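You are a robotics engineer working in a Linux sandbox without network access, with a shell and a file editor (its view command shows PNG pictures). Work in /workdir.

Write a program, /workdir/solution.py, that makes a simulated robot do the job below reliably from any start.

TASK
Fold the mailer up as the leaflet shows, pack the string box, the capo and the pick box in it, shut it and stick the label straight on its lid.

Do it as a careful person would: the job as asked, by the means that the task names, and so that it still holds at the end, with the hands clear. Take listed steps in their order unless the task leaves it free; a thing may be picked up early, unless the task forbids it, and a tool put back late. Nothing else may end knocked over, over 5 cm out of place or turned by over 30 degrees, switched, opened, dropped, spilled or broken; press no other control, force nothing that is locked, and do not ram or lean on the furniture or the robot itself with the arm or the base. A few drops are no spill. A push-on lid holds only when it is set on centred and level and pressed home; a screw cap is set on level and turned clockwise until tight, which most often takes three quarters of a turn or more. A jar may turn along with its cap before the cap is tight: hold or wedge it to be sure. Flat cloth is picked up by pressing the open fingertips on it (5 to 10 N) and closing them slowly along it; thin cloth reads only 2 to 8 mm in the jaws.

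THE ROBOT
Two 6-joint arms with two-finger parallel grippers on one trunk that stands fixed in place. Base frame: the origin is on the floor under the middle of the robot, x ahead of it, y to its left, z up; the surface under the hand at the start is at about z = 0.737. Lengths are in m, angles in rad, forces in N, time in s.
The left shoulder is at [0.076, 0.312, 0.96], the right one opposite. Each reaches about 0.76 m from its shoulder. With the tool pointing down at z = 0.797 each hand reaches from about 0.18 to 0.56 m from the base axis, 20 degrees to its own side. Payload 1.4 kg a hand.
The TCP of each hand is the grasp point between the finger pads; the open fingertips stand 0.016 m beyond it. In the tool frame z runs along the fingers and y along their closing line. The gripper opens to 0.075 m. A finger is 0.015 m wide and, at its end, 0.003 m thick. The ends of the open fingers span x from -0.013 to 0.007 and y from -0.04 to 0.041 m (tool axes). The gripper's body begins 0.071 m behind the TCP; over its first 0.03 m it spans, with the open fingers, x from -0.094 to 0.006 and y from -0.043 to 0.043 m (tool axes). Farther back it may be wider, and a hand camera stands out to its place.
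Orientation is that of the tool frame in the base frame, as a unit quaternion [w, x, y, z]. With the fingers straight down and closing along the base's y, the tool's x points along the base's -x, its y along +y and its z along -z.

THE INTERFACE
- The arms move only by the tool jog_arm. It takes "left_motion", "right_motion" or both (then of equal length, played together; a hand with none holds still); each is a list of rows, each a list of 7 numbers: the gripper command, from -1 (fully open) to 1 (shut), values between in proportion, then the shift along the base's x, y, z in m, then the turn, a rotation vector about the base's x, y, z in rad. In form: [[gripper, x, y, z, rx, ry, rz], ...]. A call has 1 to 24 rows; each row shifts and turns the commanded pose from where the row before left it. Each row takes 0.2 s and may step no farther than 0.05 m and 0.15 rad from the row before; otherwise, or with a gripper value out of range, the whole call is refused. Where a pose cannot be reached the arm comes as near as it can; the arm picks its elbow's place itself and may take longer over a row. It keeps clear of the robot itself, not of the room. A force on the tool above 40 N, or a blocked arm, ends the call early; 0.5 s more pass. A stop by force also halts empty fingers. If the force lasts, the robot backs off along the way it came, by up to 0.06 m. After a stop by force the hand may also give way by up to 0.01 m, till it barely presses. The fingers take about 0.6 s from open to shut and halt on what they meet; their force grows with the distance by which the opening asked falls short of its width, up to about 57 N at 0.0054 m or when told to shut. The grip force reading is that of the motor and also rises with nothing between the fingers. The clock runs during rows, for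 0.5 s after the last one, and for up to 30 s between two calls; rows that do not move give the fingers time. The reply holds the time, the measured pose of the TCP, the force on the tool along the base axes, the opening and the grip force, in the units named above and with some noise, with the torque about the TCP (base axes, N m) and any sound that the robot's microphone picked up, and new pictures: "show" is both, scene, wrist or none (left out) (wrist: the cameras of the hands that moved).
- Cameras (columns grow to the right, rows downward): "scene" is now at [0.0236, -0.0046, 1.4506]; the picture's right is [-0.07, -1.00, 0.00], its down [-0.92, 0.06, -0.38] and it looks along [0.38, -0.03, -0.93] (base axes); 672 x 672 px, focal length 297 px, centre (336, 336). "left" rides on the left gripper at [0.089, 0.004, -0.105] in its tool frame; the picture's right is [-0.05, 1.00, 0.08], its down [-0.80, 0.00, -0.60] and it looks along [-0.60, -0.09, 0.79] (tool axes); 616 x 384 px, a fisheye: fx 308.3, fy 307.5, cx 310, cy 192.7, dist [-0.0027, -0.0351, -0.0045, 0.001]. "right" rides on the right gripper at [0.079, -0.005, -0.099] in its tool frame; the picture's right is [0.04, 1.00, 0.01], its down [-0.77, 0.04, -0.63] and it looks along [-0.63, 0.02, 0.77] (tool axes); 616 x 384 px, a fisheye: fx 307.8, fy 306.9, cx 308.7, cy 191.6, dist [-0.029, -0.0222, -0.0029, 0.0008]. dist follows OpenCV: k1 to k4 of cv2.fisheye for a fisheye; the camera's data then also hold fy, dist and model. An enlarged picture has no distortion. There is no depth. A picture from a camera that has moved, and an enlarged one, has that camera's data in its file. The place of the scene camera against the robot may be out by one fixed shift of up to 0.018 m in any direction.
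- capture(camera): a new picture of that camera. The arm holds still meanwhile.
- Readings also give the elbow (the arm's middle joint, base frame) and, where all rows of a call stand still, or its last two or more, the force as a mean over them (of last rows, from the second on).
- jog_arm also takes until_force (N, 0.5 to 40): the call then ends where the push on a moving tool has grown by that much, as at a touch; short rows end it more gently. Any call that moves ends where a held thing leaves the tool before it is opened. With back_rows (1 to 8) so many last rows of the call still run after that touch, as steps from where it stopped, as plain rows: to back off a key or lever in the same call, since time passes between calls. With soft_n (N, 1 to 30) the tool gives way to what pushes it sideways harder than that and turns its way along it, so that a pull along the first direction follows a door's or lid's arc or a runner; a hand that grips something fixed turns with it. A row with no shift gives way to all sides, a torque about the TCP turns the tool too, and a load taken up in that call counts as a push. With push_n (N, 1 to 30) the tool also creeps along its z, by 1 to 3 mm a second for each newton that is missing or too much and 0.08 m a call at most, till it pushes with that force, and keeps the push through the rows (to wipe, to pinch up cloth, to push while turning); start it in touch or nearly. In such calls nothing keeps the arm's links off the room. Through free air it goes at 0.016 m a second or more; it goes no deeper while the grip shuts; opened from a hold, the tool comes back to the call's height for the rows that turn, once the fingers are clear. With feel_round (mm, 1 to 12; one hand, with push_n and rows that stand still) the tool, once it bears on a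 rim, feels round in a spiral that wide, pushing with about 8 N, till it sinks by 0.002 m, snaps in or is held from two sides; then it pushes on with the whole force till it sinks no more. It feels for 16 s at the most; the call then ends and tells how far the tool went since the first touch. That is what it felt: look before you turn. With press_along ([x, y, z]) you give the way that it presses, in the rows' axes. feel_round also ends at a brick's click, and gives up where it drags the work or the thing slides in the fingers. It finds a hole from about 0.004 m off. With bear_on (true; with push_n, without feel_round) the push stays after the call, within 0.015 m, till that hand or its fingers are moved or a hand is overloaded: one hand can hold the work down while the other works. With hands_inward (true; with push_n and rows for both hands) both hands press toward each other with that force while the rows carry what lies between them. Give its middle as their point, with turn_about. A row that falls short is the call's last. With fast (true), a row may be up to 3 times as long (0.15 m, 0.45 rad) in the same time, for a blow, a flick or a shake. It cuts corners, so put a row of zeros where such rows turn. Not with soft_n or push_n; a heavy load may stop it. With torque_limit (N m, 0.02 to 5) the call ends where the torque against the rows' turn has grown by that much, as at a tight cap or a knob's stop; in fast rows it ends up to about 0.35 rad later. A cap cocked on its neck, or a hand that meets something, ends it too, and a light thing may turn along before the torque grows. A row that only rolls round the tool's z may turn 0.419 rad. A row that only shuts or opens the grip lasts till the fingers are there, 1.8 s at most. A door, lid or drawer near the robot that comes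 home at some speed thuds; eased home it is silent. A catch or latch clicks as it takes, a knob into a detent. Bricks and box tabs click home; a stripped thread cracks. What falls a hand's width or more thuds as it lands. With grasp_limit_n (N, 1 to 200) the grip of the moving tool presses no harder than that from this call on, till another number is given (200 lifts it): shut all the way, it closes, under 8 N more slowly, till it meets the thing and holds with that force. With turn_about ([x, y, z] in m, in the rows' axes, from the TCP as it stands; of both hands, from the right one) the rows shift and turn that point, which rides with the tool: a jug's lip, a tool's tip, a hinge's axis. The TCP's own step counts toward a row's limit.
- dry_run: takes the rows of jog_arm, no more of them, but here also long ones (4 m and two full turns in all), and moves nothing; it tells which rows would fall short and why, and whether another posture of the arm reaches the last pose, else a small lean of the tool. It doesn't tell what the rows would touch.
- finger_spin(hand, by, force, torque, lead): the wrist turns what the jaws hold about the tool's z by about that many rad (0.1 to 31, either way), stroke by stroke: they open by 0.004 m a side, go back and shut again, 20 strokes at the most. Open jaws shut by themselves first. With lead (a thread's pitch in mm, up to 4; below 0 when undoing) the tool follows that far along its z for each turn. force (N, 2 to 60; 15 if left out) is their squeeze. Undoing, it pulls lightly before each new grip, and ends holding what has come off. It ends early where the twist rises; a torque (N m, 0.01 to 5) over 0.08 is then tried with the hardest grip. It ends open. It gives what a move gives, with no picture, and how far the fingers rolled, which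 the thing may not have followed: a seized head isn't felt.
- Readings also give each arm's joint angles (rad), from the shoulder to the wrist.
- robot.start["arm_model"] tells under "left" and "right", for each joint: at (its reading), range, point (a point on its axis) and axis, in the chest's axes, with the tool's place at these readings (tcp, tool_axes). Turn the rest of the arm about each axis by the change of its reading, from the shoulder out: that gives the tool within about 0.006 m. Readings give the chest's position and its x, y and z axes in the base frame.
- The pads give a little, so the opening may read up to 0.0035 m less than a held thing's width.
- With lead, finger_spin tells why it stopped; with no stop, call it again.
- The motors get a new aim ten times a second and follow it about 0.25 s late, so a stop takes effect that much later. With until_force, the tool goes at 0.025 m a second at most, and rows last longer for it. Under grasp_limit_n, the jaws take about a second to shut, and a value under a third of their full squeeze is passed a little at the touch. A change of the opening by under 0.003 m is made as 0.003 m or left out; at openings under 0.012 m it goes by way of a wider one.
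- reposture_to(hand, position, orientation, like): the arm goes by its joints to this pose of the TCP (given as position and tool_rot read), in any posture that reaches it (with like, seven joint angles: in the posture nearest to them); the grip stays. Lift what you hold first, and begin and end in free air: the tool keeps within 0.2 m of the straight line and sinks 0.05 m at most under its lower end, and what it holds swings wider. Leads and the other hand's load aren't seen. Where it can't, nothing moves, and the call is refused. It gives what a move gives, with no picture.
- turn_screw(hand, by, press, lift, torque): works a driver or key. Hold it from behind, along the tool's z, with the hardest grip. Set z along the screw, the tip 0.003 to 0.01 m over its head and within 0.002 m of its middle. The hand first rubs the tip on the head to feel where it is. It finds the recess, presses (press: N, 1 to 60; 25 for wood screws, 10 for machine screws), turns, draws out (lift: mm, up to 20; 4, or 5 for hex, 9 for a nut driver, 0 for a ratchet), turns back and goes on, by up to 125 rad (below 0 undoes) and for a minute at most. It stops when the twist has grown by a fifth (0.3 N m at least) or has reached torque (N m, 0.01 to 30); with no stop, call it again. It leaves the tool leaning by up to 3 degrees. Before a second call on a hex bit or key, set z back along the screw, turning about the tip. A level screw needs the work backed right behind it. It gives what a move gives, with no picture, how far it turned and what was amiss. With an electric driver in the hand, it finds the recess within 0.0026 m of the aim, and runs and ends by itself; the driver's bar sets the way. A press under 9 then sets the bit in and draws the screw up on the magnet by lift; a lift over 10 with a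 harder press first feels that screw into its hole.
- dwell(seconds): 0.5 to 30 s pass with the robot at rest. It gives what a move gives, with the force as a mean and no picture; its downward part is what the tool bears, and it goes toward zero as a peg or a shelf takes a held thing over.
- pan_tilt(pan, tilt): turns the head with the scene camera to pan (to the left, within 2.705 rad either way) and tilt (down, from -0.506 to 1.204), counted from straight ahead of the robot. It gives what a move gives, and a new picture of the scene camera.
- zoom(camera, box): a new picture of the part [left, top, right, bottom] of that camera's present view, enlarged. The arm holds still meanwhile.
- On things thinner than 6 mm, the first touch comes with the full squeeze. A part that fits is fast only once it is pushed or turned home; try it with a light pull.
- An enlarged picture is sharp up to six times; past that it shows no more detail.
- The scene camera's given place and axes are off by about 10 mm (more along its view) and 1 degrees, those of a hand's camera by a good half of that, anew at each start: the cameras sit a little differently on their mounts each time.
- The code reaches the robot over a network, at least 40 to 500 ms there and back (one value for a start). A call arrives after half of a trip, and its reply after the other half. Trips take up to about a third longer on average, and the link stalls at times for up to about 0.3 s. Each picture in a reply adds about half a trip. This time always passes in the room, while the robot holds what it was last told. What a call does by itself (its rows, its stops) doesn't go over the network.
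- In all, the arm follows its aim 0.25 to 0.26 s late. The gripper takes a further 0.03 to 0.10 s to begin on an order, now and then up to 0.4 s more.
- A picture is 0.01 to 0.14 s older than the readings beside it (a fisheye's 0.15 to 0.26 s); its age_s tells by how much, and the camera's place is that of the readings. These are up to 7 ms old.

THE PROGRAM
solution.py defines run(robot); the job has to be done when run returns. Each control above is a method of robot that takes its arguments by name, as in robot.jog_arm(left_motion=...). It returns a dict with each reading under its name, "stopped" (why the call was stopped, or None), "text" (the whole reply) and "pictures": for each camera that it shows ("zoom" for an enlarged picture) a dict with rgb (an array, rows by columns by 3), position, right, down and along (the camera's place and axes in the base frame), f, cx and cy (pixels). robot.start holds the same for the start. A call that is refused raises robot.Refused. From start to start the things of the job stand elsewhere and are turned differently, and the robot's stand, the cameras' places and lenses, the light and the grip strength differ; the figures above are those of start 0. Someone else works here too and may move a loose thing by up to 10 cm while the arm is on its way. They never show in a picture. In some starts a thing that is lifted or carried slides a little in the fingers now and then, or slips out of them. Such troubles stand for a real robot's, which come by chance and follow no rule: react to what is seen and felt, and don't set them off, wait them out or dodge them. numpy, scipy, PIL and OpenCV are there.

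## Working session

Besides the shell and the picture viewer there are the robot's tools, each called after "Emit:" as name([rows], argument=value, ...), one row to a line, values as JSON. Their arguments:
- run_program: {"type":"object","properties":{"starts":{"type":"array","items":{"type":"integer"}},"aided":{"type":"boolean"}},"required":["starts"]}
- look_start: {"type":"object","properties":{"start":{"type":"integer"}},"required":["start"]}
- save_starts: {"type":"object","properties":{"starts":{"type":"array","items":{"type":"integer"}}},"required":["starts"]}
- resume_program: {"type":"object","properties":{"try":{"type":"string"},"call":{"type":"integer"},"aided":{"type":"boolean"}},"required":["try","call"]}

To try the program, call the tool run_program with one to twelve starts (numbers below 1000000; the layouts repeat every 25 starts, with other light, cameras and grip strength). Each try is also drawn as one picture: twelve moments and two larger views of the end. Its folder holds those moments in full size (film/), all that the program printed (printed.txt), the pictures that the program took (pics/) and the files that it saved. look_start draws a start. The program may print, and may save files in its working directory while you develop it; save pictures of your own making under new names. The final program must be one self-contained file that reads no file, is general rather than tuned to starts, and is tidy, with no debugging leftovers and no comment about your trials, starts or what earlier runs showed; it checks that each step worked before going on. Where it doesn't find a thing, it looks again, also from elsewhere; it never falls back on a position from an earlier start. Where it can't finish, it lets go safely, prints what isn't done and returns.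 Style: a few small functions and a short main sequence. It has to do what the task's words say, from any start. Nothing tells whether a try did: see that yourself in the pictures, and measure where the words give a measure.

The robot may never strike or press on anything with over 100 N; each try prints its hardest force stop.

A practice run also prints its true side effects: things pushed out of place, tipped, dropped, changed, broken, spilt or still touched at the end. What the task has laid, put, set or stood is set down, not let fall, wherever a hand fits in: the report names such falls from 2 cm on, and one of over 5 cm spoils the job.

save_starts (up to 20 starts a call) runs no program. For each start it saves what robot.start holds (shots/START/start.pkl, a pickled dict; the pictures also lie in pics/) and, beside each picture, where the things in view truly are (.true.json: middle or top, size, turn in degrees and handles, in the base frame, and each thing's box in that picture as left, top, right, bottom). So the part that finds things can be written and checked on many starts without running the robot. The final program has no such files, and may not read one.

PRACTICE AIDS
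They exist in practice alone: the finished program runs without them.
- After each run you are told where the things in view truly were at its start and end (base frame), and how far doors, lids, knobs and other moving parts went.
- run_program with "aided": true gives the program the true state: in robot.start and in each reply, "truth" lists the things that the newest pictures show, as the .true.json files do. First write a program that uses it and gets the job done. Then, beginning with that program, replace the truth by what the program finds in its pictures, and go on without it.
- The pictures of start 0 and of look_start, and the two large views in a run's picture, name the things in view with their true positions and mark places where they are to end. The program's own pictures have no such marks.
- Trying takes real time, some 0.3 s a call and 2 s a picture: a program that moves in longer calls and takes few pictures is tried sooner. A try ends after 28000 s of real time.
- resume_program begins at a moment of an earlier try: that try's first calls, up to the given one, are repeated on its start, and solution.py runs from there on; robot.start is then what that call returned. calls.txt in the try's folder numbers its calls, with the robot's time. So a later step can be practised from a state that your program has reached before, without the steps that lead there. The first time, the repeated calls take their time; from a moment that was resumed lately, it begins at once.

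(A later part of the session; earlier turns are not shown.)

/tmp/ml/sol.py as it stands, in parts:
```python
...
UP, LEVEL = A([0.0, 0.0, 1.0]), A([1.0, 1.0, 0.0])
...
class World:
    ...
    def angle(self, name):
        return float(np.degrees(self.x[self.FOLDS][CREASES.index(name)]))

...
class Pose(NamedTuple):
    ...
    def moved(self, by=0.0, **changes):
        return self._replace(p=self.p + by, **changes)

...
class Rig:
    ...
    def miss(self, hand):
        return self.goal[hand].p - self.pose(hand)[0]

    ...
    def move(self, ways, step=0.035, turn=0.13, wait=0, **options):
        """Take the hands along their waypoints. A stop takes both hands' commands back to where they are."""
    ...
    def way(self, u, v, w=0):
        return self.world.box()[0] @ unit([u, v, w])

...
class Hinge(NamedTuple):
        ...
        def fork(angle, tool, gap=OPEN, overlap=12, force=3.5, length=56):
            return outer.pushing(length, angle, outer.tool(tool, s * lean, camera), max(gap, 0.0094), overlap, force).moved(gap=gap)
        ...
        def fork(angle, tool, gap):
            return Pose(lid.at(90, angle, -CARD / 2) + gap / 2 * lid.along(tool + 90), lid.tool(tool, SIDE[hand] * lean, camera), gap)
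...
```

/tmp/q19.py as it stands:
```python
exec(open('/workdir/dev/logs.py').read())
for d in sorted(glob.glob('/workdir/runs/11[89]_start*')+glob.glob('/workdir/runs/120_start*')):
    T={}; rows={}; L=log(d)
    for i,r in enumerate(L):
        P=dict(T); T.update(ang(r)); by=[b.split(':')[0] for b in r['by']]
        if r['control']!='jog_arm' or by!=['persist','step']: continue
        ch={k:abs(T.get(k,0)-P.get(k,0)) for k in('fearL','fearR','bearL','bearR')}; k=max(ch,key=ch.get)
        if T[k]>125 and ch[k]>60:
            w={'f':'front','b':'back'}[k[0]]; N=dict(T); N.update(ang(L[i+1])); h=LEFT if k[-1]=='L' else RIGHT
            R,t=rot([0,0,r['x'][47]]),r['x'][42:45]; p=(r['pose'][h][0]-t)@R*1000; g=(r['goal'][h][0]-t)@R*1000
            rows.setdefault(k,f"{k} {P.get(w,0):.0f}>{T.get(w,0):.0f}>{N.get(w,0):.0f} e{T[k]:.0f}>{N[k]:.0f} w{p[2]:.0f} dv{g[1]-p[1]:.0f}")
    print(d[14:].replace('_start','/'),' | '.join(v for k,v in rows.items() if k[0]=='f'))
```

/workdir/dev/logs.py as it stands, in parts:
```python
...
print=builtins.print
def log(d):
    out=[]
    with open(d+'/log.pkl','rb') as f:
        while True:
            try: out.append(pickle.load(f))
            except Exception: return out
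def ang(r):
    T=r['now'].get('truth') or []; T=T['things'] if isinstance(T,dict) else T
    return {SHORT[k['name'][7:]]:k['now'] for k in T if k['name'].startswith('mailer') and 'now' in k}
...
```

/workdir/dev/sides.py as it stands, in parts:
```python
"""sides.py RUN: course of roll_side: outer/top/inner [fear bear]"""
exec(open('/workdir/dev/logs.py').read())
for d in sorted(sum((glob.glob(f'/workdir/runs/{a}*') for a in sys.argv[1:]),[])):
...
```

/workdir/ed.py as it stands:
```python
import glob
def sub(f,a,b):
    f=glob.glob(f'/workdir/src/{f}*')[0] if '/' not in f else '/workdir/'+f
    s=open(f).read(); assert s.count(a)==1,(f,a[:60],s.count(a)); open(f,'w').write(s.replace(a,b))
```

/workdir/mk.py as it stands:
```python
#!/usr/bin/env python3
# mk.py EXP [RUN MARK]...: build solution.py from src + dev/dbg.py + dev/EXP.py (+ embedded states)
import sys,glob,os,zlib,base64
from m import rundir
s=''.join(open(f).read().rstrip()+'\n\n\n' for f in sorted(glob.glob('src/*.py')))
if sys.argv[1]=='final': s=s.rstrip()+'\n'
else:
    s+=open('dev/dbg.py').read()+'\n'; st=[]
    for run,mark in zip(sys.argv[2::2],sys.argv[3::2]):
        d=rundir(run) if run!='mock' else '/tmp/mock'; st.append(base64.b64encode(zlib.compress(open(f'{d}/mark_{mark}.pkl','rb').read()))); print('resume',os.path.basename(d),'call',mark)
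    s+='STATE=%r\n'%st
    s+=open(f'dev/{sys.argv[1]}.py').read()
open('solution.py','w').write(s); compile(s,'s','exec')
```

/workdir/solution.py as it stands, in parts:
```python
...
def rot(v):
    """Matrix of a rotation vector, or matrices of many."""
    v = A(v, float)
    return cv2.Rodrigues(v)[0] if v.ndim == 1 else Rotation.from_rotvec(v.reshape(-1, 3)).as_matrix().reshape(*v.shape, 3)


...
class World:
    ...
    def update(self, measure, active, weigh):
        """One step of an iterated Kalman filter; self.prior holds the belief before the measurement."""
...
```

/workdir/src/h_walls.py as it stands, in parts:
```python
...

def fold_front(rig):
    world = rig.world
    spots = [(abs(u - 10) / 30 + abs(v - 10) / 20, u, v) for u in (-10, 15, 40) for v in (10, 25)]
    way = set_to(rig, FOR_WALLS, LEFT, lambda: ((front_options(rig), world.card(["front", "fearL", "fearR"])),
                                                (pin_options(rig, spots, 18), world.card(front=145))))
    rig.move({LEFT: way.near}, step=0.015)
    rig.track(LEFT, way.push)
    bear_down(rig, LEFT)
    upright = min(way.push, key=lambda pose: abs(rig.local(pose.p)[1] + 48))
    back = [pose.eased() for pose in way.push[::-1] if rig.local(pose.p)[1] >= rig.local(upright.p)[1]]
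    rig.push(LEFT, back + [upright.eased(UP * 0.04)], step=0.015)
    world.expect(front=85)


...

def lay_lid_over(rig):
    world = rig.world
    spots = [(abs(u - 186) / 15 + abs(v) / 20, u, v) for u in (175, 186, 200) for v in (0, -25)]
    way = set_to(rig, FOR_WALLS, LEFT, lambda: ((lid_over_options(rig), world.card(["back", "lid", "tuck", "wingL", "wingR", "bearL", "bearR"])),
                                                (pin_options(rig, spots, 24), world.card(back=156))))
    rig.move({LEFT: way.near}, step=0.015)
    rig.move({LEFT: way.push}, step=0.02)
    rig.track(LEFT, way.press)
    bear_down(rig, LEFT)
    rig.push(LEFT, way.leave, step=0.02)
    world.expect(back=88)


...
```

```bash
cd /workdir && diff <(sed -n '/^def front_options/,/^def lid_raise/p;/^def bear_down/,/^def sweeping/p' runs/119_start10/solution.py) <(sed -n '/^def front_options/,/^def lid_raise/p;/^def bear_down/,/^def sweeping/p' src/h_walls.py); cat > /tmp/q20.py <<'E'
exec(open('/workdir/dev/logs.py').read())
for d in sorted(sum((glob.glob(f'/workdir/runs/{a}_start*') for a in sys.argv[1:]),[])):
    T={}; L=log(d); s=''
    for i,r in enumerate(L):
        T.update(ang(r)); by=[b.split(':')[0] for b in r['by']]
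        if r['control']=='dwell' and ('fold_front' in by or 'lay_lid_over' in by):
            w='front' if 'fold_front' in by else 'back'
            R,t=rot([0,0,r['x'][47]]),r['x'][42:45]; p=(r['pose'][LEFT][0]-t)@R*1000; g=(r['goal'][LEFT][0]-t)@R*1000
            N=dict(T)
            for q in L[i:i+14]: N.update(ang(q))
            s+=f" {w} {T[w]:.0f}>{N[w]:.0f} ears {N[w[0]+'earL']:.0f} {N[w[0]+'earR']:.0f} p{p.round()} g{g.round()}"
    print(d[14:].replace('_start','/'),s)
E
python3 /tmp/q20.py 119 120; sed -n '/    def move/,/    def travel/p' src/e_rig.py
```

```text
13c13
<     angles = np.linspace(rig.world.angle("front"), 163, 11)
---
>     angles = np.linspace(rig.world.angle("front"), 156, 11)
119/10  front 160>94 ears -40 -40 p[-27.  -7.  13.] g[-26.  -3.  15.] back 155>155 ears -24 -26 p[-40.  14.  22.] g[-45.   8.  24.]
119/11  front 160>94 ears -40 -40 p[-47.  -6.  13.] g[-45.  -3.  15.] back 148>148 ears -5 -14 p[-42.  17.  30.] g[-45.   9.  26.]
119/14  front 159>95 ears -41 -41 p[-46.  -6.  13.] g[-45.  -3.  15.] back 156>156 ears -31 -31 p[-44.  12.  24.] g[-45.   8.  24.]
119/15  front 159>94 ears -38 -38 p[-26.  -8.  12.] g[-26.  -3.  15.] back 154>92 ears -52 -29 p[-43.  12.  24.] g[-45.   8.  23.]
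119/17  front 160>95 ears -41 -41 p[-44.  -4.  14.] g[-45.  -3.  15.] back 150>89 ears -34 -17 p[-43.  12.  26.] g[-45.   8.  23.]
119/18  front 159>94 ears -39 -39 p[-45.  -7.  13.] g[-45.  -3.  15.] back 154>154 ears -22 -24 p[-35.  14.  22.] g[-45.   7.  23.]
119/19  front 158>94 ears -38 -38 p[-28.  -8.  14.] g[-26.  -3.  15.] back 148>148 ears -4 -13 p[-39.  23.  26.] g[-45.   9.  26.]
119/21  front 159>95 ears -41 -41 p[-26.  -5.  15.] g[-26.  -3.  15.] back 153>153 ears -22 -26 p[-44.  11.  25.] g[-45.   8.  23.]
119/23  front 159>93 ears -39 -39 p[-27. -18.  18.] g[-26.  -6.  20.] back 150>150 ears -10 -17 p[-32.  15.  29.] g[-45.   9.  26.]
119/4  front 159>94 ears -38 -38 p[-45.  -5.  12.] g[-45.  -3.  15.] back 148>148 ears -3 -13 p[-35.  23.  27.] g[-45.   9.  26.]
119/6  front 159>94 ears -39 -39 p[-47.  -6.  12.] g[-45.  -3.  15.] back 151>151 ears -12 -19 p[-41.  12.  27.] g[-45.   8.  26.]
119/8  front 158>93 ears -36 -36 p[-27.  -5.  12.] g[-26.  -3.  15.] back 150>150 ears -12 -19 p[-41.  10.  26.] g[-45.   8.  24.]
120/54  front 145>86 ears -3 -11 p[-45.  -9.  20.] g[-45.  -5.  20.] back 150>150 ears -9 -16 p[-36.  15.  29.] g[-45.   9.  26.]
120/60  front 147>88 ears -3 -13 p[-26.  -9.  21.] g[-26.  -5.  20.] back 148>148 ears -3 -13 p[-38.  24.  27.] g[-45.   9.  26.]
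120/61  front 146>87 ears -3 -13 p[-47.  -9.  21.] g[-45.  -5.  20.] back 147>147 ears -3 -11 p[-44.  12.  27.] g[-45.   9.  26.]
120/66  front 147>88 ears -5 -14 p[-27.  -7.  20.] g[-26.  -5.  20.] back 132>132 ears 9 -1 p[-45.  12.  26.] g[-44.  10.  26.] back 147>147 ears -3 -12 p[-43.  13.  26.] g[-45.   8.  24.]
120/67  front 145>86 ears -3 -11 p[-45.  -8.  20.] g[-45.  -5.  20.] back 149>88 ears -10 -18 p[-34.  14.  27.] g[-45.   8.  23.]
120/69  front 142>84 ears -3 -1 p[-29. -12.  20.] g[-26.  -5.  20.] back 148>148 ears -4 -13 p[-40.  27.  26.] g[-45.   8.  26.]
120/71  front 147>88 ears -4 -13 p[-46.  -8.  20.] g[-45.  -5.  20.] back 149>149 ears -6 -15 p[-40.  26.  26.] g[-45.   9.  26.] front 146>88 ears -4 -13 p[-46. -11.  20.] g[-45.  -5.  20.]
120/72  front 141>84 ears -3 -1 p[-29. -14.  20.] g[-26.  -5.  20.] back 153>153 ears -23 -26 p[-43.  11.  25.] g[-45.   7.  23.]
120/73  front 144>85 ears -3 -8 p[-30. -24.  25.] g[-26.  -8.  25.] back 146>146 ears -4 -10 p[-37.  15.  29.] g[-45.   8.  25.]
120/8  front 144>86 ears -3 -9 p[-27.  -9.  20.] g[-26.  -5.  20.] back 149>149 ears -9 -17 p[-41.  12.  25.] g[-45.   8.  23.]
    def moved(self, by=0.0, **changes):
        return self._replace(p=self.p + by, **changes)

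    def eased(self, by=0.0, **changes):
        """The pose without its force."""
        return self.moved(by, force=np.zeros(3), **changes)

    def back(self, distance, **changes):
        """The pose drawn back along the fingers."""
        return self.eased(-distance * self.R[:, 2], **changes)

    def carried(self, R, t):
        return Pose(R @ self.p + t, R @ self.R, self.gap, R @ self.force)


class Way(list):
    """Waypoints in named stretches."""

    def __init__(self, **stretches):
        super().__init__(pose for stretch in stretches.values() for pose in stretch)
        vars(self).update(stretches)

    def carried(self, R, t):
        return Way(**{name: [pose.carried(R, t) for pose in stretch] for name, stretch in vars(self).items()})


class Block(NamedTuple):
    middle: np.ndarray
    axes: np.ndarray
    half: np.ndarray

    def distance(self, points):
        beyond = np.abs((points - self.middle) @ self.axes) - self.half
        return np.linalg.norm(np.maximum(beyond, 0), axis=-1) + np.minimum(beyond.max(-1), 0)


class Rig:
    """The robot, moved by true fingertip poses."""

    sounds, adrift = "", False

    def __init__(self, robot):
        self.robot, self.now = robot, dict(robot.start)
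        self.arms = {h: Arm(self.now, h) for h in HANDS}
        self.world = World(self.arms)
        self.sent = {h: read_pose(self.now, h) for h in HANDS}      # the command, as the readings would give it
        self.goal = {h: Pose(*self.sent[h], OPEN) for h in HANDS}   # where the fingertips are meant to be
        self.obstacles = {"robot": Block(TRUNK_CORNER * UP, np.eye(3), np.abs([*TRUNK_CORNER[:2], 0.035]))}
        self.table = Block(np.zeros(3), np.eye(3), A([2, 2, 2]))    # the space over the table, until its edge is seen
        self.trim = {h: np.zeros(3) for h in HANDS}                 # what is added to make up for friction
        self.exits = {}                                             # the ways by which hands let go of what they hold
        self.snags = {h: [] for h in HANDS}                         # postures in which an arm was stopped
        self.doubts = []                                            # places where a thing was not seen past the arms

    def call(self, control, **arguments):
        self.now.update(getattr(self.robot, control)(**arguments))
        self.sounds += "".join(re.findall(r"heard:.*", self.now["text"]))
        return self.now

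    def heard(self, sound):
        return sound in self.sounds

    def gap(self, hand):
        return self.now[hand + "_finger_gap"]

    def joints(self, hand):
        return A(self.now[hand + "_joint angles"])[JOINTS]

    def pose(self, hand):
        self.world.reset(self.world.PLAY[hand], 0, 0)
        return self.world.true_pose(hand, self.joints(hand), *read_pose(self.now, hand))

    def miss(self, hand):
        return self.goal[hand].p - self.pose(hand)[0]

    def command_for(self, hand, pose):
        """The command that brings the fingertips to a true pose and makes them press as wanted."""
        arm, q = self.arms[hand], self.world.joints_for(hand, pose.p, pose.R, pose.force)
        q -= arm.sag(q)
        beyond = q - np.clip(q, arm.range[:, 0] + 0.01, arm.range[:, 1] - 0.01)
        if (np.abs(beyond) > [0.04, 0.04, 0.5, 0.06, 0.06, 0.15]).any():
            raise Trouble(f"the {hand} hand cannot reach {np.round(pose.p, 3).tolist()}")
        return arm.forward(q - beyond + [0, beyond[2] / 2, 0, beyond[2] / 2, 0, 0])[:2]

    def interpolate(self, ways, step, turn, last):
        """Cut the hands' ways into steps that they take together."""
        steps = {h: [] for h in ways}
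        for k in range(max(map(len, ways.values()))):
            to = {h: way[min(k, len(way) - 1)] for h, way in ways.items()}
            n = max(max((np.linalg.norm(to[h].p - last[h].p) + 0.002 * np.linalg.norm(to[h].force - last[h].force)) / step,
                        np.linalg.norm(rotvec(to[h].R @ last[h].R.T)) / turn, k == 0 or to[h].gap != last[h].gap) for h in ways)
            for h in ways:
                steps[h] += [last[h].toward(to[h], s) for s in np.linspace(0, 1, int(np.ceil(n - 1e-3)) + 1)[1:]]
            last = to
        return steps

    def rows(self, hand, poses):
        """The rows that take a hand's command through these poses."""
        rows = []
        for pose, (p1, R1) in [(pose, self.command_for(hand, pose.moved(self.trim[hand]))) for pose in poses]:
            p0, R0 = self.sent[hand]
            shift, spin = p1 - R1 @ TIP - (p0 - R0 @ TIP), rotvec(R1 @ R0.T)
            shift, spin = shift / max(1, np.linalg.norm(shift) / 0.0499), spin / max(1, np.linalg.norm(spin) / 0.1499)
            self.sent[hand], self.goal[hand] = (p0 - R0 @ TIP + shift + rot(spin) @ R0 @ TIP, rot(spin) @ R0), pose
            rows.append([float(n) for n in (1 - 2 * pose.gap / OPEN, *shift, *spin)])
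        return rows

    def move(self, ways, step=0.035, turn=0.13, wait=0, **options):
        """Take the hands along their waypoints. A stop takes both hands' commands back to where they are."""
        steps = {h: way + way[-1:] * wait for h, way in self.interpolate(ways, step, turn, self.goal).items()}
        while any(steps.values()):
            self.call("jog_arm", **{h + "_motion": self.rows(h, way[:24]) for h, way in steps.items()}, **options)
            done, stopped = 24, self.now["stopped"]
            if stopped or "out of reach" in self.now["text"]:
                meant, self.adrift = dict(self.goal), True
                for h in HANDS:
                    if stopped or h + " hand out of reach" in self.now["text"]:
                        self.sent[h], self.goal[h] = read_pose(self.now, h), Pose(*self.pose(h), meant[h].gap)
                        self.trim[h] = np.zeros(3)
                slip = re.search(r"row (\d+).*left the tool", stopped or "")
                if not slip:
                    for h in ways:
                        self.snags[h].append(self.joints(h))
                    raise Trouble("an arm was stopped on its way")
                done = int(slip[1])
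                self.move({h: [steps[h][done - 1] if h in steps else meant[h]] for h in HANDS}, step=0.015)
            steps = {h: way[done:] for h, way in steps.items()}

    def push(self, hand, way, **options):
        """Move a hand that pushes the card, while the hand that holds the card down pushes back."""
        hold = self.goal[OTHER[hand]]
        self.move({hand: way, OTHER[hand]: [hold.moved(force=hold.force * UP - 0.8 * pose.force * LEVEL) for pose in way]}, **options)

    def settle(self, *hands, within=0.0015, most=0.008):
        """Make up for the joints' friction; a hand that presses down keeps its height."""
        for _ in range(4):
            miss = {h: self.miss(h) * (LEVEL if self.goal[h].force.any() else 1) for h in hands}
            miss = {h: m for h, m in miss.items() if np.linalg.norm(m) > within}
            if not miss:
                return
            for h in miss:
                self.trim[h] = np.clip(self.trim[h] + miss[h], -most, most)
            self.move({h: [self.goal[h]] for h in miss})

    def track(self, hand, way, stride=0.014, most=0.03):
        """Push card along waypoints, making up for what the hand stays behind, while the other hand holds against it."""
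        other, path = OTHER[hand], self.interpolate({hand: way}, stride / 8, 0.035, self.goal)[hand]
        places, (p0, R0) = A([pose.p for pose in path]), self.pose(other)
        reached, stalls, drift = 0, 0, np.zeros(3)
        while reached < len(path) - 2 and stalls < 4:
            aim = min(reached + 8, len(path) - 1)
            self.push(hand, [path[aim].moved(drift)], step=stride / 1.5)
            p1, R1 = self.pose(other)
            drift = (p1 - p0 + np.cross(rotvec(R1 @ R0.T) * UP, places[aim] - p0) * (self.gap(other) > 0.001)) * LEVEL
            trim = self.trim[hand] + 0.8 * self.miss(hand)
            self.trim[hand] = trim / max(1, np.linalg.norm(trim) / most)
            misses = np.linalg.norm(places[reached:aim + 1] + drift - self.pose(hand)[0], axis=1)
            gain = (misses - 1e-4 * np.arange(len(misses))).argmin()
            reached, stalls = reached + gain, 0 if gain else stalls + 1
            self.watch(hand, drift)
        self.world.x[self.world.BOX][:3] += (self.pose(other)[0] - p0) * LEVEL

    def watch(self, hand, drift):
        pass

    def room(self, points):
        return np.min([block.distance(points) for block in self.obstacles.values()], 0)

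    def rate(self, hand, options, card, tips=0.0):
        """Costs and ball centres of a hand's options (dislike, waypoints). Fingertips that are to touch nothing need that much room."""
        arm, first, radii = self.arms[hand], 0 if tips else 2, np.maximum(RADII, tips * (np.arange(len(RADII)) < 2))
        p, R, gap, force = (A([[pose[k] for pose in way] for _, way in options]) for k in range(4))
        q, sent = arm.inverse(p, R), self.world.joints_for(hand, p, R, force)
        slack, centres = np.minimum(arm.slack(q), arm.slack(sent)).min(1), arm.balls(q, gap)
        lowest = (R[:, :, 2] @ HAND_CORNERS.T + gap[..., None] * (R[:, :, 2] @ CORNER_SPREAD.T)).min(2) + p[..., 2]
        support = np.where(force[..., 2] < -1, -self.table.distance(p), 1)
        room = np.min([2 * (lowest - self.at(0, 0, 4)[2]), (self.room(centres) - radii).min(2), support], (0, 2))
        cost, fit = np.full(len(options), np.inf), (slack > 0.01) & (room > -0.003)
        near = cKDTree(card).query(centres[fit, :, first:], distance_upper_bound=0.065 + tips)[0] - radii[first:]
        cost[fit] = (short(near, 0.001, 0.0015) + short(near, LEEWAY[first:], 0.007) + short(near, 0.035, 0.025) * (tips > 0)).max(2).sum(1)
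        cost += A([o[0] for o in options]) + short(room, 0.02, 0.006) + short(slack, 0.2, 0.07)
        for snag in self.snags[hand]:
            cost += 15 * np.exp(-8 * ((q - snag) ** 2).sum(2).min(1))
        return cost, np.stack([centres, arm.balls(sent, gap)], 2)

    def weigh(self, plans, tips=0.0, least=np.inf):
        """The least cost of the hands' plans (options, card to keep clear of) together, and the ways that have it."""
        plans, rated, ways = {**plans, **{h: ([(0, [self.goal[h]])], None) for h in HANDS if h not in plans}}, [], None
        for hand, (options, card) in plans.items():
            cost, balls = self.rate(hand, options, [-UP] if card is None else card, tips)
            rated.append((hand, np.zeros(1) if card is None else cost, balls))
            if rated[-1][1].min() >= least:
                return np.inf, None
        (one, cost1, balls1), (two, cost2, balls2) = sorted(rated, key=lambda r: len(r[1]))
        for i in np.argsort(cost1)[:30]:
            for rivals in np.array_split(np.argsort(cost2), 1 + len(cost2) // 100):
                rivals = rivals[cost1[i] + cost2[rivals] < least]
                if not len(rivals):
                    break
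                apart = distance_apart(balls1[i], balls2[rivals])
                cost = np.where(apart > -0.003, cost1[i] + cost2[rivals] + short(apart, 0.04, 0.006), np.inf)
                if cost.min() < least:
                    least, ways = cost.min(), {one: plans[one][0][i][1], two: plans[two][0][rivals[cost.argmin()]][1]}
        return (least, ways) if ways else (np.inf, None)

    def best(self, plans, tips=0.0):
        ways = self.weigh(plans, tips)[1]
        if not ways:
            raise Trouble("the arms have no room for a move")
        return {h: ways[h] for h in plans}

    def travel(self, targets, tips=0.004):
```

```bash
cd /workdir && python3 dev/sum.py 119 | cut -c1-330; diff <(sed -n '/^def ear_options/,/^def side_lift/p' runs/119_start10/solution.py) <(sed -n '/^def ear_options/,/^def side_lift/p' src/i_sides.py); sed -i "s/if k\[0\]=='f'/if k[0]=='b'/" /tmp/q19.py; python3 /tmp/q19.py | grep -v '^118'
```

```text
== 119_start4  | moves 4 | 
    374 left side : fingers close on nothing
== 119_start6  | moves 5 | squaring mailer up×2 packing×2
== 119_start8  | moves 11 | squaring mailer up×2
    392 cost146; 393 STOP; 393 left front ear in: an arm was stopped on its way
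== 119_start10  | moves 5 | left front ear in×2
== 119_start11  | moves 6 | squaring mailer up×2 left front ear in×2 left side×3
    431 STOP; 431 left side : an arm was stopped on its way
== 119_start14  | moves 6 | 
== 119_start15  | moves 1 | left front ear in×2
== 119_start17  | moves 19 | front×3 left front ear in×2
    392 front : mailer does not turn; 560 left front ear in: it is not seen where it was
== 119_start18  | moves 3 | left side×3
    393 STOP; 393 left side : an arm was stopped on its way
== 119_start19  | moves 4 | left front ear in×2
== 119_start21  | moves 4 | front×3 squaring mailer up×2 right back ear in×2
    187 front : a flap does not come up from table
== 119_start23  | moves 8 | squaring mailer up×2 left front ear in×2
5,6c5,6
<     stages = []
<     for k, angle in enumerate(np.linspace(rig.world.angle(name) - 16, peak, 14)):
---
>     stages, angles = [], np.linspace(rig.world.angle(name) - 16, peak, 14)
>     for k, angle in enumerate(angles):
9,10c9,10
<         stages.append([(dislike, [pose.back(0.06), pose.back(0.03)] * (k == 0) + [pose])
<                        for dislike, R in zip(dislikes, leans) for pose in [sweeping(ear, 43, angle, R, 35, upward)]])
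---
>         poses = [sweeping(ear, 43, angle, R, 35, upward).moved(UP * 0.006 * max(np.sin(rad(angle)), 0)) for R in leans]
>         stages.append([(dislike, [pose.back(0.06), pose.back(0.03)] * (k == 0) + [pose]) for dislike, pose in zip(dislikes, poses)])
13,14c13,15
<         push = sum(pushes, [])
<         yield sum(dislikes) / 4, Way(push=push, leave=[pose.moved(UP * 0.005) for pose in push[-2:-5:-1]] + [push[-4].back(0.06)])
---
>         push, flush = sum(pushes, []), 2 + (angles < 16).sum()
>         yield sum(dislikes) / 4, Way(straighten=push[:flush], push=push[flush:],
>                                      leave=[pose.moved(UP * 0.005) for pose in push[-2:-5:-1]] + [push[-4].back(0.06)])
30c31,32
<         rig.move({hand: way.push}, step=0.015, wait=10 + 10 * tries)
---
>         rig.move({hand: way.straighten}, step=0.015, wait=9)
>         rig.move({hand: way.push}, step=0.012, wait=10 + 10 * tries)
119/10 bearL 86>86>86 e165>92 w15 dv3
119/11 bearL 82>83>83 e162>90 w6 dv7
119/14 bearR 85>85>85 e169>94 w13 dv0
119/15 
119/17 
119/18 bearL 88>83>83 e166>93 w11 dv2
119/19 bearL 82>83>83 e169>94 w11 dv2 | bearR 80>80>80 e166>93 w13 dv1
119/21 bearL 88>86>86 e169>94 w10 dv2
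119/23 bearL 83>82>82 e161>89 w13 dv5
119/4 bearR 85>80>80 e168>168 w14 dv1
119/6 bearL 85>84>84 e166>92 w12 dv3 | bearR 84>80>80 e172>96 w11 dv-0
119/8 
120/54 bearL 86>79>79 e137>170 w19 dv1 | bearR 80>80>80 e168>168 w15 dv2
120/60 bearL 86>82>81 e140>169 w15 dv4 | bearR 81>81>80 e158>167 w11 dv4
120/61 bearL 85>81>81 e144>170 w12 dv3 | bearR 79>79>79 e134>166 w19 dv4
120/66 bearL 82>81>80 e143>168 w17 dv3 | bearR 80>80>79 e156>165 w14 dv5
120/67 bearR 80>80>77 e168>172 w15 dv4
120/69 bearL 85>80>80 e168>168 w14 dv0 | bearR 80>79>79 e164>164 w7 dv4
120/71 bearL 83>81>80 e144>170 w20 dv1 | bearR 80>79>79 e158>167 w15 dv3
120/72 bearL 89>85>85 e152>171 w12 dv3 | bearR 84>84>84 e164>164 w10 dv5
120/73 bearL 83>81>80 e140>161 w16 dv2 | bearR 79>79>79 e158>170 w13 dv4
120/8 bearL 84>81>80 e134>168 w20 dv2 | bearR 82>80>80 e169>169 w11 dv3
```

```bash
cd /workdir && python3 dev/lg.py 120_start71 563 592 r outerR topR innerR fearR bearR | cut -c1-200; python3 dev/lg.py 120_start67 640 660 l outerL topL innerL fearL bearL | cut -c1-200; ./tr 120_start71 563 590 | cut -c1-220;  ./tr 120_start67 638 660 | cut -c1-220
```

```text
563 draw_back  r[136 -22 111] e[0 1 1] F[0 0 -1] g55 outerR=52 topR=79 innerR=3 fearR=91 box[-2 2 2 1 t0] 
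564 let_go  r[137 -22 111] e[-1 2 1] F[1 0 0] g55 outerR=52 topR=79 innerR=3 fearR=91 box[-2 2 3 -0 t0] 
565 let_go  r[137 -22 111] e[-1 2 1] F[0 1 0] g55 outerR=52 topR=79 innerR=3 fearR=91 box[-7 -5 2 -0 t0] 
566 travel  r[443 -177 214] e[-1 2 -2] F[1 -1 -1] g75 outerR=52 topR=79 innerR=3 box[-7 -5 2 -0 t0] 
568 travel  r[115 -16 96] e[-5 3 -3] F[2 -1 1] g75 outerR=52 topR=79 innerR=3 fearR=91 bearR=91 box[0 0 2 -0 t0] 
570 take_hold  r[116 -16 96] e[-5 3 -3] F[0 0 0] g75 outerR=52 topR=79 innerR=3 fearR=91 box[0 0 2 -0 t0] 
571 settle  r[116 -16 96] e[-5 3 -3] F[1 0 0] g75  
572 take_hold  r[116 -16 96] e[-5 3 -3] F[0 -1 0] g75 outerR=52 topR=79 innerR=3 fearR=91 box[-1 0 2 -0 t0] 
573 take_hold  r[116 -16 96] e[-5 3 -3] F[0 -1 1] g75  
576 roll_side  r[105 -1 62] e[1 -3 -9] F[0 0 0] g75 outerR=52 topR=79 innerR=3 fearR=91 bearR=91 box[0 0 2 0 t0] 
577 track  r[96 0 66] e[12 -3 -20] F[0 -1 0] g75 outerR=58 topR=79 innerR=3 fearR=91 bearR=91 box[0 0 2 0 t0] 
578 track  r[98 7 62] e[11 -9 -16] F[0 -1 3] g75 outerR=56 topR=79 innerR=3 fearR=91 bearR=91 box[0 0 2 0 t0] 
579 track  r[104 8 56] e[5 -10 -10] F[-1 0 3] g75 outerR=52 topR=79 innerR=3 fearR=91 bearR=91 box[0 0 2 0 t0] 
580 track  r[107 -2 49] e[3 0 -3] F[0 0 0] g75 outerR=51 topR=79 innerR=3 fearR=91 bearR=91 box[0 0 2 0 t0] 
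581 track  r[108 -5 48] e[-1 2 3] F[0 1 1] g75 outerR=50 topR=80 innerR=3 fearR=91 bearR=91 box[0 0 2 0 t0] 
582 track  r[103 -12 52] e[-1 7 7] F[0 0 0] g75 outerR=50 topR=79 innerR=3 fearR=91 bearR=91 box[0 0 2 0 t0] 
583 track  r[99 -12 58] e[-1 7 7] F[0 0 0] g75 outerR=52 topR=79 innerR=3 fearR=91 bearR=91 box[0 0 2 0 t0] 
584 track  r[95 -8 67] e[-2 4 2] F[0 0 1] g75 outerR=64 topR=79 innerR=3 fearR=91 bearR=91 box[0 0 2 0 t0] 
585 track  r[88 -7 71] e[-2 2 3] F[0 -2 0] g75 outerR=76 topR=79 innerR=3 fearR=91 bearR=91 box[0 0 2 0 t0] 
586 track  r[87 -5 73] e[-3 1 3] F[1 0 0] g75 outerR=80 topR=79 innerR=3 fearR=91 bearR=91 box[0 0 2 0 t0] 
587 track  r[86 -5 73] e[-2 1 2] F[1 0 0] g75  
588 track  r[85 -4 75] e[-1 -1 1] F[1 0 -1] g75 outerR=81 topR=79 innerR=3 fearR=91 bearR=91 box[0 0 2 0 t0] 
589 roll_in  r[74 10 57] e[6 -8 -42] F[4 -2 12] g40 outerR=65 topR=104 innerR=2 fearR=98 bearR=98 box[-2 1 2 1 t0] 
590 roll_in  r[82 -1 77] e[8 -5 -16] F[0 1 1] g40 outerR=62 topR=104 innerR=4 fearR=94 bearR=93 box[-2 1 2 1 t0] 
591 roll_in  r[70 -1 58] e[10 4 -43] F[3 -3 14] g41 outerR=62 topR=104 innerR=4 fearR=96 bearR=96 box[-2 1 2 1 t0] 
592 roll_in  r[82 -3 76] e[8 -4 -15] F[1 0 3] g40 outerR=62 topR=104 innerR=4 fearR=97 bearR=97 box[-2 1 2 1 t0] 
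640 let_go  l[-118 -33 121] e[0 -1 0] F[0 0 -1] g55 outerL=55 topL=78 innerL=2 fearL=92 box[5 -3 0 0 t0] 
641 let_go  l[-118 -33 121] e[0 -1 0] F[1 0 -1] g55  
642 travel  l[-603 26 218] e[-1 -1 -1] F[0 0 0] g75  box[5 -3 0 0 t0] 
644 travel  l[-108 -32 99] e[0 1 -4] F[-2 -1 0] g75 outerL=55 topL=78 innerL=2 fearL=92 box[1 -1 0 1 t0] 
646 take_hold  l[-108 -31 100] e[0 -1 -5] F[0 0 0] g75  
647 settle  l[-108 -31 100] e[0 -1 -5] F[0 0 1] g75  
648 take_hold  l[-108 -31 100] e[0 -1 -5] F[-1 0 -1] g75  
649 take_hold  l[-108 -31 100] e[0 -1 -5] F[1 0 1] g75  
652 roll_side  l[-103 -12 58] e[-1 0 -3] F[0 0 0] g75 outerL=55 topL=78 innerL=2 fearL=92 bearL=94 box[1 -3 0 0 t0] 
653 track  l[-89 -8 71] e[-19 -2 -24] F[0 -1 0] g75 outerL=72 topL=78 innerL=2 fearL=92 bearL=94 box[1 -3 0 0 t0] 
654 track  l[-100 -5 58] e[-11 -5 -11] F[0 -1 1] g75 outerL=55 topL=78 innerL=2 fearL=92 bearL=94 box[1 -3 0 0 t0] 
655 track  l[-104 -7 55] e[-6 -2 -8] F[0 0 1] g75  
656 track  l[-104 -7 55] e[-6 -2 -8] F[0 0 0] g75  
657 roll_in  l[-67 -7 45] e[-13 13 -29] F[-4 -4 11] g63 outerL=87 topL=81 innerL=7 fearL=92 bearL=94 box[4 -3 0 0 t0] 
658 roll_in  l[-106 -11 53] e[16 -5 8] F[-11 -2 6] g63 outerL=41 topL=81 innerL=7 fearL=92 bearL=94 box[4 -3 0 0 t0] 
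659 roll_in  l[-68 -7 45] e[-12 13 -30] F[-3 -3 10] g63 outerL=86 topL=83 innerL=7 fearL=92 bearL=94 box[4 -3 0 0 t0] 
660 roll_in  l[-106 -11 53] e[16 -5 8] F[-9 -1 6] g63 outerL=41 topL=81 innerL=7 fearL=92 bearL=94 box[5 -3 0 0 t0] 
563 done F28/8 fearR=91 innerL=88 innerR=3 outerR=52 topL=92 topR=79
567 look (0.413 0.069 -86) topL=92~84
567 - right side wall 2
638 left side wall: the inner wall does not go in over the ears
639 done F14/22 err [0 6 0] back=85 front=86 innerL=2 outerL=55 topL=78
643 - left side wall 2
643 plan 13 2s l[-108 -32 95] t28@-99 c@-87 | r[58 -4 21] t30@-92 c@-92
```

```bash
cd /workdir && cat > /tmp/e1.py <<'E'
from ed import sub
sub('h_', 'rig.world.angle("front"), 156, 11)', 'rig.world.angle("front"), 160, 11)')
sub('h_', '(150, 58, 45), (160, 58, 45)', '(151, 58, 45), (162, 58, 45)')
sub('i_', '''            stand=[fork(35, 52), fork(55, 46), fork(72, 40), fork(85, 36)],
            roll=[fork(*pose, 2.5) for pose in ((84, 36, 0.04, 12), (84, 55, 0.04, 13), (84, 72, 0.04, 16), (85, 84, 0.044, 22),
                                                (86, 90, 0.044, 32), (87, 90, 0.04, 42))],''',
'''            stand=[fork(max(angle, start + 3), tool) for angle, tool in ((35, 52), (55, 46), (72, 40), (85, 36))],
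            roll=[fork(*pose, 2.5 if start < 45 else 4) for pose in (
                (84, 36, 0.04, 12), (84, 55, 0.04, 13), (84, 72, 0.04, 16), (85, 84, 0.044, 22), (86, 90, 0.044, 32), (87, 90, 0.04, 42))],''')
sub('i_', '''        rig.move({hand: way}, step=0.008, wait=2)
        if rig.miss(hand)[2] > -0.028:''', '''        rig.move({hand: way}, step=0.008, wait=2)
        if -0.033 < rig.miss(hand)[2] < -0.022:
            rig.move({hand: [way[-1].moved(-0.014 * UP), way[-1]]}, step=0.005)
        if rig.miss(hand)[2] > -0.028:''')
E
PYTHONPATH=. python3 /tmp/e1.py; grep -n "is_flush" src/*.py dev/dbg.py; ./mk.py all; mkdir -p /tmp/ml; cp solution.py /tmp/ml/sol.py; (SOL=/tmp/ml/sol.py timeout 560 python3 dev/mock.py 4 > /tmp/ml/4.txt 2>&1 & SOL=/tmp/ml/sol.py timeout 560 python3 dev/mock.py 10 > /tmp/ml/10.txt 2>&1; wait); tail -n 25 /tmp/ml/4.txt | cut -c1-200; tail -n 5 /tmp/ml/10.txt | cut -c1-200
```

```text
src/k_lid.py:118:def is_flush(rig):
src/k_lid.py:141:        return is_flush(rig)
dev/dbg.py:243:@wrap(None,'is_flush')
398   plan 8 2s l[-148   64  176] t40@179 c@-179 | r[128 109  19] t52@9 c@-85
413 - folding the lid's tuck flap 0 t=747
413   plan 11 1s r[  0  66 251] t30@2 c@-1 | l[-93  99  69] t52@179 c@-91
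427 - shutting the lid 0 t=776
427   plan 11 1s r[-40  97 261] t26@-19 c@4 | l[-93  99  69] t52@179 c@-91
447 - shutting the lid 1 t=807
447   plan 1 0s r[ 33  33 220] t26@19 c@-4
469 - sticking the label on 0 t=836
469   best 20 r[364  38 103] t51@-135 c@-25
469   here inf -> goal (0.43 -0.10 -66) dislike 11
469   MOVE to (0.385 -0.100 -76) crowd [0. 0. 0. 0. 0.]
469   best 8 l[-60 -20  76] t15@-134 c@-44 | r[58 14 76] t0@-180 c@-74
478   MOVE to (0.430 -0.100 -66) crowd [0. 0. 0. 0. 0.]
478   best 7 l[-55  23  76] t15@-164 c@-74 | r[ 53 -30  76] t0@-180 c@-104
487   plan 56 9s r[ 17  -3 186] t51@-133 c@-23 | l[17 25 75] t55@156 c@-132
487    why r 0 cost 21.9 d0.0 slack 704@9/4 table 53@7/23 card 0@7/23 | [ 17 -23  85] t51@-133 c@-23
487    why l 0 cost 1.1 d0.0 slack 763@0/4 table 56@1/2 card 2@1/2 | [17 25 54] t55@156 c@-132
494   best 61 r[ 17  -3 186] t51@-133 c@-23 | l[17 25 75] t55@156 c@-132
494    why r 0 cost 23.9 d2.0 slack 704@9/4 table 53@7/23 card 0@7/23 | [ 17 -23  85] t51@-133 c@-23
494    why l 0 cost 3.5 d2.5 slack 763@0/4 table 56@1/2 card 2@1/2 | [17 25 54] t55@156 c@-132
497   best 25 travel
497    why l 0 cost 0.3 d0.3 slack 275@3/3 table 77@26/2 card 21@26/2 | [-318  226  168] t33@-154 c@-97
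508   best 0 r[ 0 38 75] t0@-180 c@-144
517 END ok t=954 real 169 cpu 168 MB 253
mock calls 517 t 954.1999999999997
458   plan 2 4s r[ 17 -11 179] t50@-90 c@-0 | l[17 25 75] t55@172 c@-116
465   best 5 r[ 17 -11 179] t50@-90 c@-0 | l[17 25 75] t55@172 c@-116
478   best 0 l[ 0 38 75] t15@172 c@141
489 END ok t=885 real 134 cpu 133 MB 214
mock calls 489 t 884.6999999999998
```

Emit:
run_program(starts=[54,60,61,67,69,71,72,77,84,89,90,99], aided=true)

```text
start 54: the program ran to its end; ended at 1574 s after 795 calls; force stops 0; side effects: none; picture: runs/121_start54/film.png
truly, at the start (base frame, m): mailer middle [0.393, -0.197, 0.746], turned -73.0 degrees; string box middle [0.425, 0.146, 0.759], turned -107.0 degrees; mailer inside top [0.397, -0.196, 0.748], turned -73.0 degrees; capo middle [0.508, 0.126, 0.76], turned -103.0 degrees; pick box middle [0.589, 0.133, 0.76], turned -28.0 degrees; label middle [0.329, -0.477, 0.82], turned -108.0 degrees; mailer front wall middle [0.308, -0.223, 0.746], turned to 0.0 degrees (shut 90.0, open 0.0); mailer right front ear middle [0.345, -0.339, 0.746], turned to -0.0 degrees (shut 90.0, open 0.0); mailer right outer wall middle [0.43, -0.317, 0.746], turned to 0.0 degrees (shut 90.0, open 0.0); mailer right wall top middle [0.439, -0.347, 0.746], turned to 0.0 degrees (shut 90.0, open 0.0); mailer back wall middle [0.478, -0.171, 0.746], turned to -0.0 degrees (shut 90.0, open 0.0); clock reset key middle [0.234, 0.614, 0.788], slid to -0.0 (shut 0.0, open 0.003); mailer right inner wall middle [0.447, -0.376, 0.746], turned to 0.0 degrees (shut 90.0, open 0.0); mailer left front ear middle [0.273, -0.105, 0.746], turned to -0.0 degrees (shut 90.0, open 0.0); black player clock key middle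 [0.287, 0.629, 0.79], slid to -0.0 (shut 0.0, open 0.003); white player clock key middle [0.182, 0.6, 0.79], slid to -0.0 (shut 0.0, open 0.003)
truly, at the end (base frame, m): mailer middle [0.448, -0.187, 0.746], turned -69.0 degrees; string box middle [0.471, -0.237, 0.757], turned 21.0 degrees; mailer inside top [0.452, -0.185, 0.748], turned -69.0 degrees; capo middle [0.442, -0.188, 0.758], turned 22.0 degrees; pick box middle [0.421, -0.137, 0.758], turned 22.0 degrees; label middle [0.459, -0.205, 0.801], turned -69.0 degrees; white player clock key middle [0.182, 0.6, 0.79], slid to -0.0 (shut 0.0, open 0.003); clock reset key middle [0.234, 0.614, 0.788], slid to -0.0 (shut 0.0, open 0.003); black player clock key middle [0.287, 0.629, 0.79], slid to -0.0 (shut 0.0, open 0.003); label feeder middle [0.365, -0.489, 0.782], turned -108.0 degrees; chess clock middle [0.234, 0.614, 0.757], turned -165.0 degrees; mailer right front ear middle [0.451, -0.288, 0.773], turned to 89.5 degrees (shut 90.0, open 0.0); mailer front wall middle [0.391, -0.209, 0.773], turned to 89.3 degrees (shut 90.0, open 0.0); mailer right wall top middle [0.483, -0.275, 0.802], turned to 83.4 degrees (shut 90.0, open 0.0); mailer tuck flap middle [0.396, -0.207, 0.772], turned to 97.0 degrees (shut 90.0, open 0.0); mailer right lid wing middle [0.479, -0.268, 0.778], turned to 88.9 degrees (shut 90.0, open 0.0)
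truly, parts that move: mailer front wall turns from 90 (shut) to 0 (open) degrees: 0 at the start, 0 to 147.7 on the way, 89.3 at the end; mailer right front ear turns from 90 (shut) to 0 (open) degrees: -0 at the start, -31.9 to 167.1 on the way, 89.5 at the end; mailer right outer wall turns from 90 (shut) to 0 (open) degrees: 0 at the start, 0 to 90.5 on the way, 89.5 at the end; mailer right wall top turns from 90 (shut) to 0 (open) degrees: 0 at the start, -0.1 to 157.2 on the way, 83.4 at the end; mailer back wall turns from 90 (shut) to 0 (open) degrees: -0 at the start, -0 to 150.1 on the way, 91.4 at the end; clock reset key slides from 0 (shut) to 3 (open) mm: -0 at the start, -0 to -0 on the way, -0 at the end; mailer right inner wall turns from 90 (shut) to 0 (open) degrees: 0 at the start, -5.7 to 106.7 on the way, 95.8 at the end; mailer left front ear turns from 90 (shut) to 0 (open) degrees: -0 at the start, -32.8 to 150.9 on the way, 89.5 at the end

start 60: the program ran to its end; ended at 1375 s after 685 calls; force stops 1, the hardest at 40 N; side effects: none; picture: runs/121_start60/film.png
truly, at the start (base frame, m): mailer middle [0.411, -0.073, 0.749], turned -59.0 degrees; string box middle [0.472, 0.297, 0.762], turned -101.0 degrees; mailer inside top [0.414, -0.071, 0.75], turned -59.0 degrees; capo middle [0.55, 0.286, 0.763], turned -98.0 degrees; pick box middle [0.623, 0.269, 0.763], turned 81.0 degrees; label middle [0.434, -0.404, 0.822], turned -96.0 degrees; black player clock key middle [0.281, 0.679, 0.795], slid to -0.0 (shut 0.0, open 0.003); clock reset key middle [0.227, 0.694, 0.792], slid to -0.0 (shut 0.0, open 0.003); white player clock key middle [0.172, 0.709, 0.795], slid to -0.0 (shut 0.0, open 0.003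); label feeder middle [0.472, -0.408, 0.785], turned -96.0 degrees; chess clock middle [0.227, 0.694, 0.761], turned 165.0 degrees; empty can middle [0.028, -0.668, 0.967], turned 172.0 degrees; mailer right front ear middle [0.399, -0.223, 0.749], turned to -0.0 degrees (shut 90.0, open 0.0); sandwich press switch middle [0.492, -0.783, 0.935], turned to -7.0 degrees (shut -7.0, open 7.0); mailer right inner wall middle [0.508, -0.234, 0.749], turned to 0.0 degrees (shut 90.0, open 0.0); mailer right wall top middle [0.492, -0.208, 0.749], turned to 0.0 degrees (shut 90.0, open 0.0)
truly, at the end (base frame, m): mailer middle [0.467, -0.001, 0.749], turned -82.0 degrees; mailer inside top [0.471, -0.001, 0.75], turned -82.0 degrees; pick box middle [0.446, 0.055, 0.761], turned 9.0 degrees; label middle [0.473, -0.018, 0.804], turned -82.0 degrees; empty can middle [0.028, -0.668, 0.967], turned 172.0 degrees; black player clock key middle [0.281, 0.679, 0.795], slid to -0.0 (shut 0.0, open 0.003); chess clock middle [0.227, 0.694, 0.761], turned 165.0 degrees; empty can middle [-0.056, -0.656, 0.967], turned 172.0 degrees; label feeder middle [0.472, -0.408, 0.785], turned -96.0 degrees; sandwich press switch middle [0.492, -0.783, 0.935], turned to -7.0 degrees (shut -7.0, open 7.0); spares tray middle [0.55, 0.286, 0.753], turned -98.0 degrees
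truly, parts that move: black player clock key slides from 0 (shut) to 3 (open) mm: -0 at the start, -0 to -0 on the way, -0 at the end; clock reset key slides from 0 (shut) to 3 (open) mm: -0 at the start, -0 to -0 on the way, -0 at the end; white player clock key slides from 0 (shut) to 3 (open) mm: -0 at the start, -0 to -0 on the way, -0 at the end; mailer right front ear turns from 90 (shut) to 0 (open) degrees: -0 at the start, -69.4 to 169.1 on the way, 89.5 at the end; sandwich press switch turns from -7 (shut) to 7 (open) degrees: -7 at the start, -7 to -7 on the way, -7 at the end; mailer right inner wall turns from 90 (shut) to 0 (open) degrees: 0 at the start, -5.5 to 105.1 on the way, 89.7 at the end; mailer right wall top turns from 90 (shut) to 0 (open) degrees: 0 at the start, -0.3 to 157.3 on the way, 89.6 at the end; mailer front wall turns from 90 (shut) to 0 (open) degrees: 0 at the start, 0 to 158.2 on the way, 89.4 at the end

start 61: the program ran to its end; ended at 1528 s after 753 calls; force stops 1, the hardest at 40 N; side effects: none; picture: runs/121_start61/film.png
truly, at the start (base frame, m): mailer middle [0.376, -0.082, 0.739], turned -84.0 degrees; string box middle [0.448, 0.267, 0.752], turned -105.0 degrees; mailer inside top [0.38, -0.082, 0.74], turned -84.0 degrees; capo middle [0.529, 0.25, 0.753], turned -102.0 degrees; pick box middle [0.616, 0.244, 0.752], turned 71.0 degrees; label middle [0.391, -0.411, 0.812], turned -102.0 degrees; mailer front wall middle [0.288, -0.091, 0.739], turned to 0.0 degrees (shut 90.0, open 0.0); mailer right front ear middle [0.301, -0.212, 0.739], turned to -0.0 degrees (shut 90.0, open 0.0); black player clock key middle [0.286, 0.661, 0.779], slid to -0.0 (shut 0.0, open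 0.003); mailer left front ear middle [0.276, 0.031, 0.739], turned to -0.0 degrees (shut 90.0, open 0.0); mailer right outer wall middle [0.389, -0.207, 0.739], turned to 0.0 degrees (shut 90.0, open 0.0); mailer left outer wall middle [0.363, 0.043, 0.739], turned to 0.0 degrees (shut 90.0, open 0.0); mailer back wall middle [0.465, -0.073, 0.739], turned to -0.0 degrees (shut 90.0, open 0.0); mailer right wall top middle [0.392, -0.238, 0.739], turned to 0.0 degrees (shut 90.0, open 0.0); mailer left wall top middle [0.36, 0.074, 0.739], turned to 0.0 degrees (shut 90.0, open 0.0); clock reset key middle [0.259, 0.704, 0.776], slid to -0.0 (shut 0.0, open 0.003)
truly, at the end (base frame, m): mailer middle [0.432, -0.157, 0.739], turned -78.0 degrees; mailer inside top [0.436, -0.156, 0.74], turned -78.0 degrees; label middle [0.441, -0.174, 0.793], turned -77.0 degrees; black player clock key middle [0.286, 0.661, 0.779], slid to -0.0 (shut 0.0, open 0.003); clock reset key middle [0.259, 0.704, 0.776], slid to -0.0 (shut 0.0, open 0.003); label feeder middle [0.428, -0.419, 0.775], turned -102.0 degrees; chess clock middle [0.259, 0.704, 0.748], turned 121.0 degrees; white player clock key middle [0.233, 0.748, 0.779], slid to -0.0 (shut 0.0, open 0.003); empty can middle [-0.06, -0.672, 0.959], turned 168.0 degrees; mailer right front ear middle [0.417, -0.257, 0.765], turned to 89.5 degrees (shut 90.0, open 0.0); mailer right wall top middle [0.451, -0.25, 0.794], turned to 83.5 degrees (shut 90.0, open 0.0); mailer right outer wall middle [0.452, -0.253, 0.766], turned to 89.5 degrees (shut 90.0, open 0.0); mailer right lid wing middle [0.449, -0.242, 0.771], turned to 88.9 degrees (shut 90.0, open 0.0); mailer right inner wall middle [0.45, -0.246, 0.767], turned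 to 95.7 degrees (shut 90.0, open 0.0); mailer front wall middle [0.371, -0.169, 0.766], turned to 89.2 degrees (shut 90.0, open 0.0); mailer tuck flap middle [0.374, -0.169, 0.765], turned to 88.5 degrees (shut 90.0, open 0.0)
truly, parts that move: mailer front wall turns from 90 (shut) to 0 (open) degrees: 0 at the start, 0 to 158.7 on the way, 89.2 at the end; mailer right front ear turns from 90 (shut) to 0 (open) degrees: -0 at the start, -70.7 to 170.1 on the way, 89.5 at the end; black player clock key slides from 0 (shut) to 3 (open) mm: -0 at the start, -0 to -0 on the way, -0 at the end; mailer left front ear turns from 90 (shut) to 0 (open) degrees: -0 at the start, -70.7 to 150.8 on the way, 89.5 at the end; mailer right outer wall turns from 90 (shut) to 0 (open) degrees: 0 at the start, 0 to 90.5 on the way, 89.5 at the end; mailer left outer wall turns from 90 (shut) to 0 (open) degrees: 0 at the start, -2.3 to 90.5 on the way, 89.5 at the end; mailer back wall turns from 90 (shut) to 0 (open) degrees: -0 at the start, -0 to 148.7 on the way, 91.2 at the end; mailer right wall top turns from 90 (shut) to 0 (open) degrees: 0 at the start, -0.3 to 156.5 on the way, 83.5 at the end

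start 67: the program ran to its end; ended at 1086 s after 492 calls; force stops 0; side effects: none; picture: runs/121_start67/film.png
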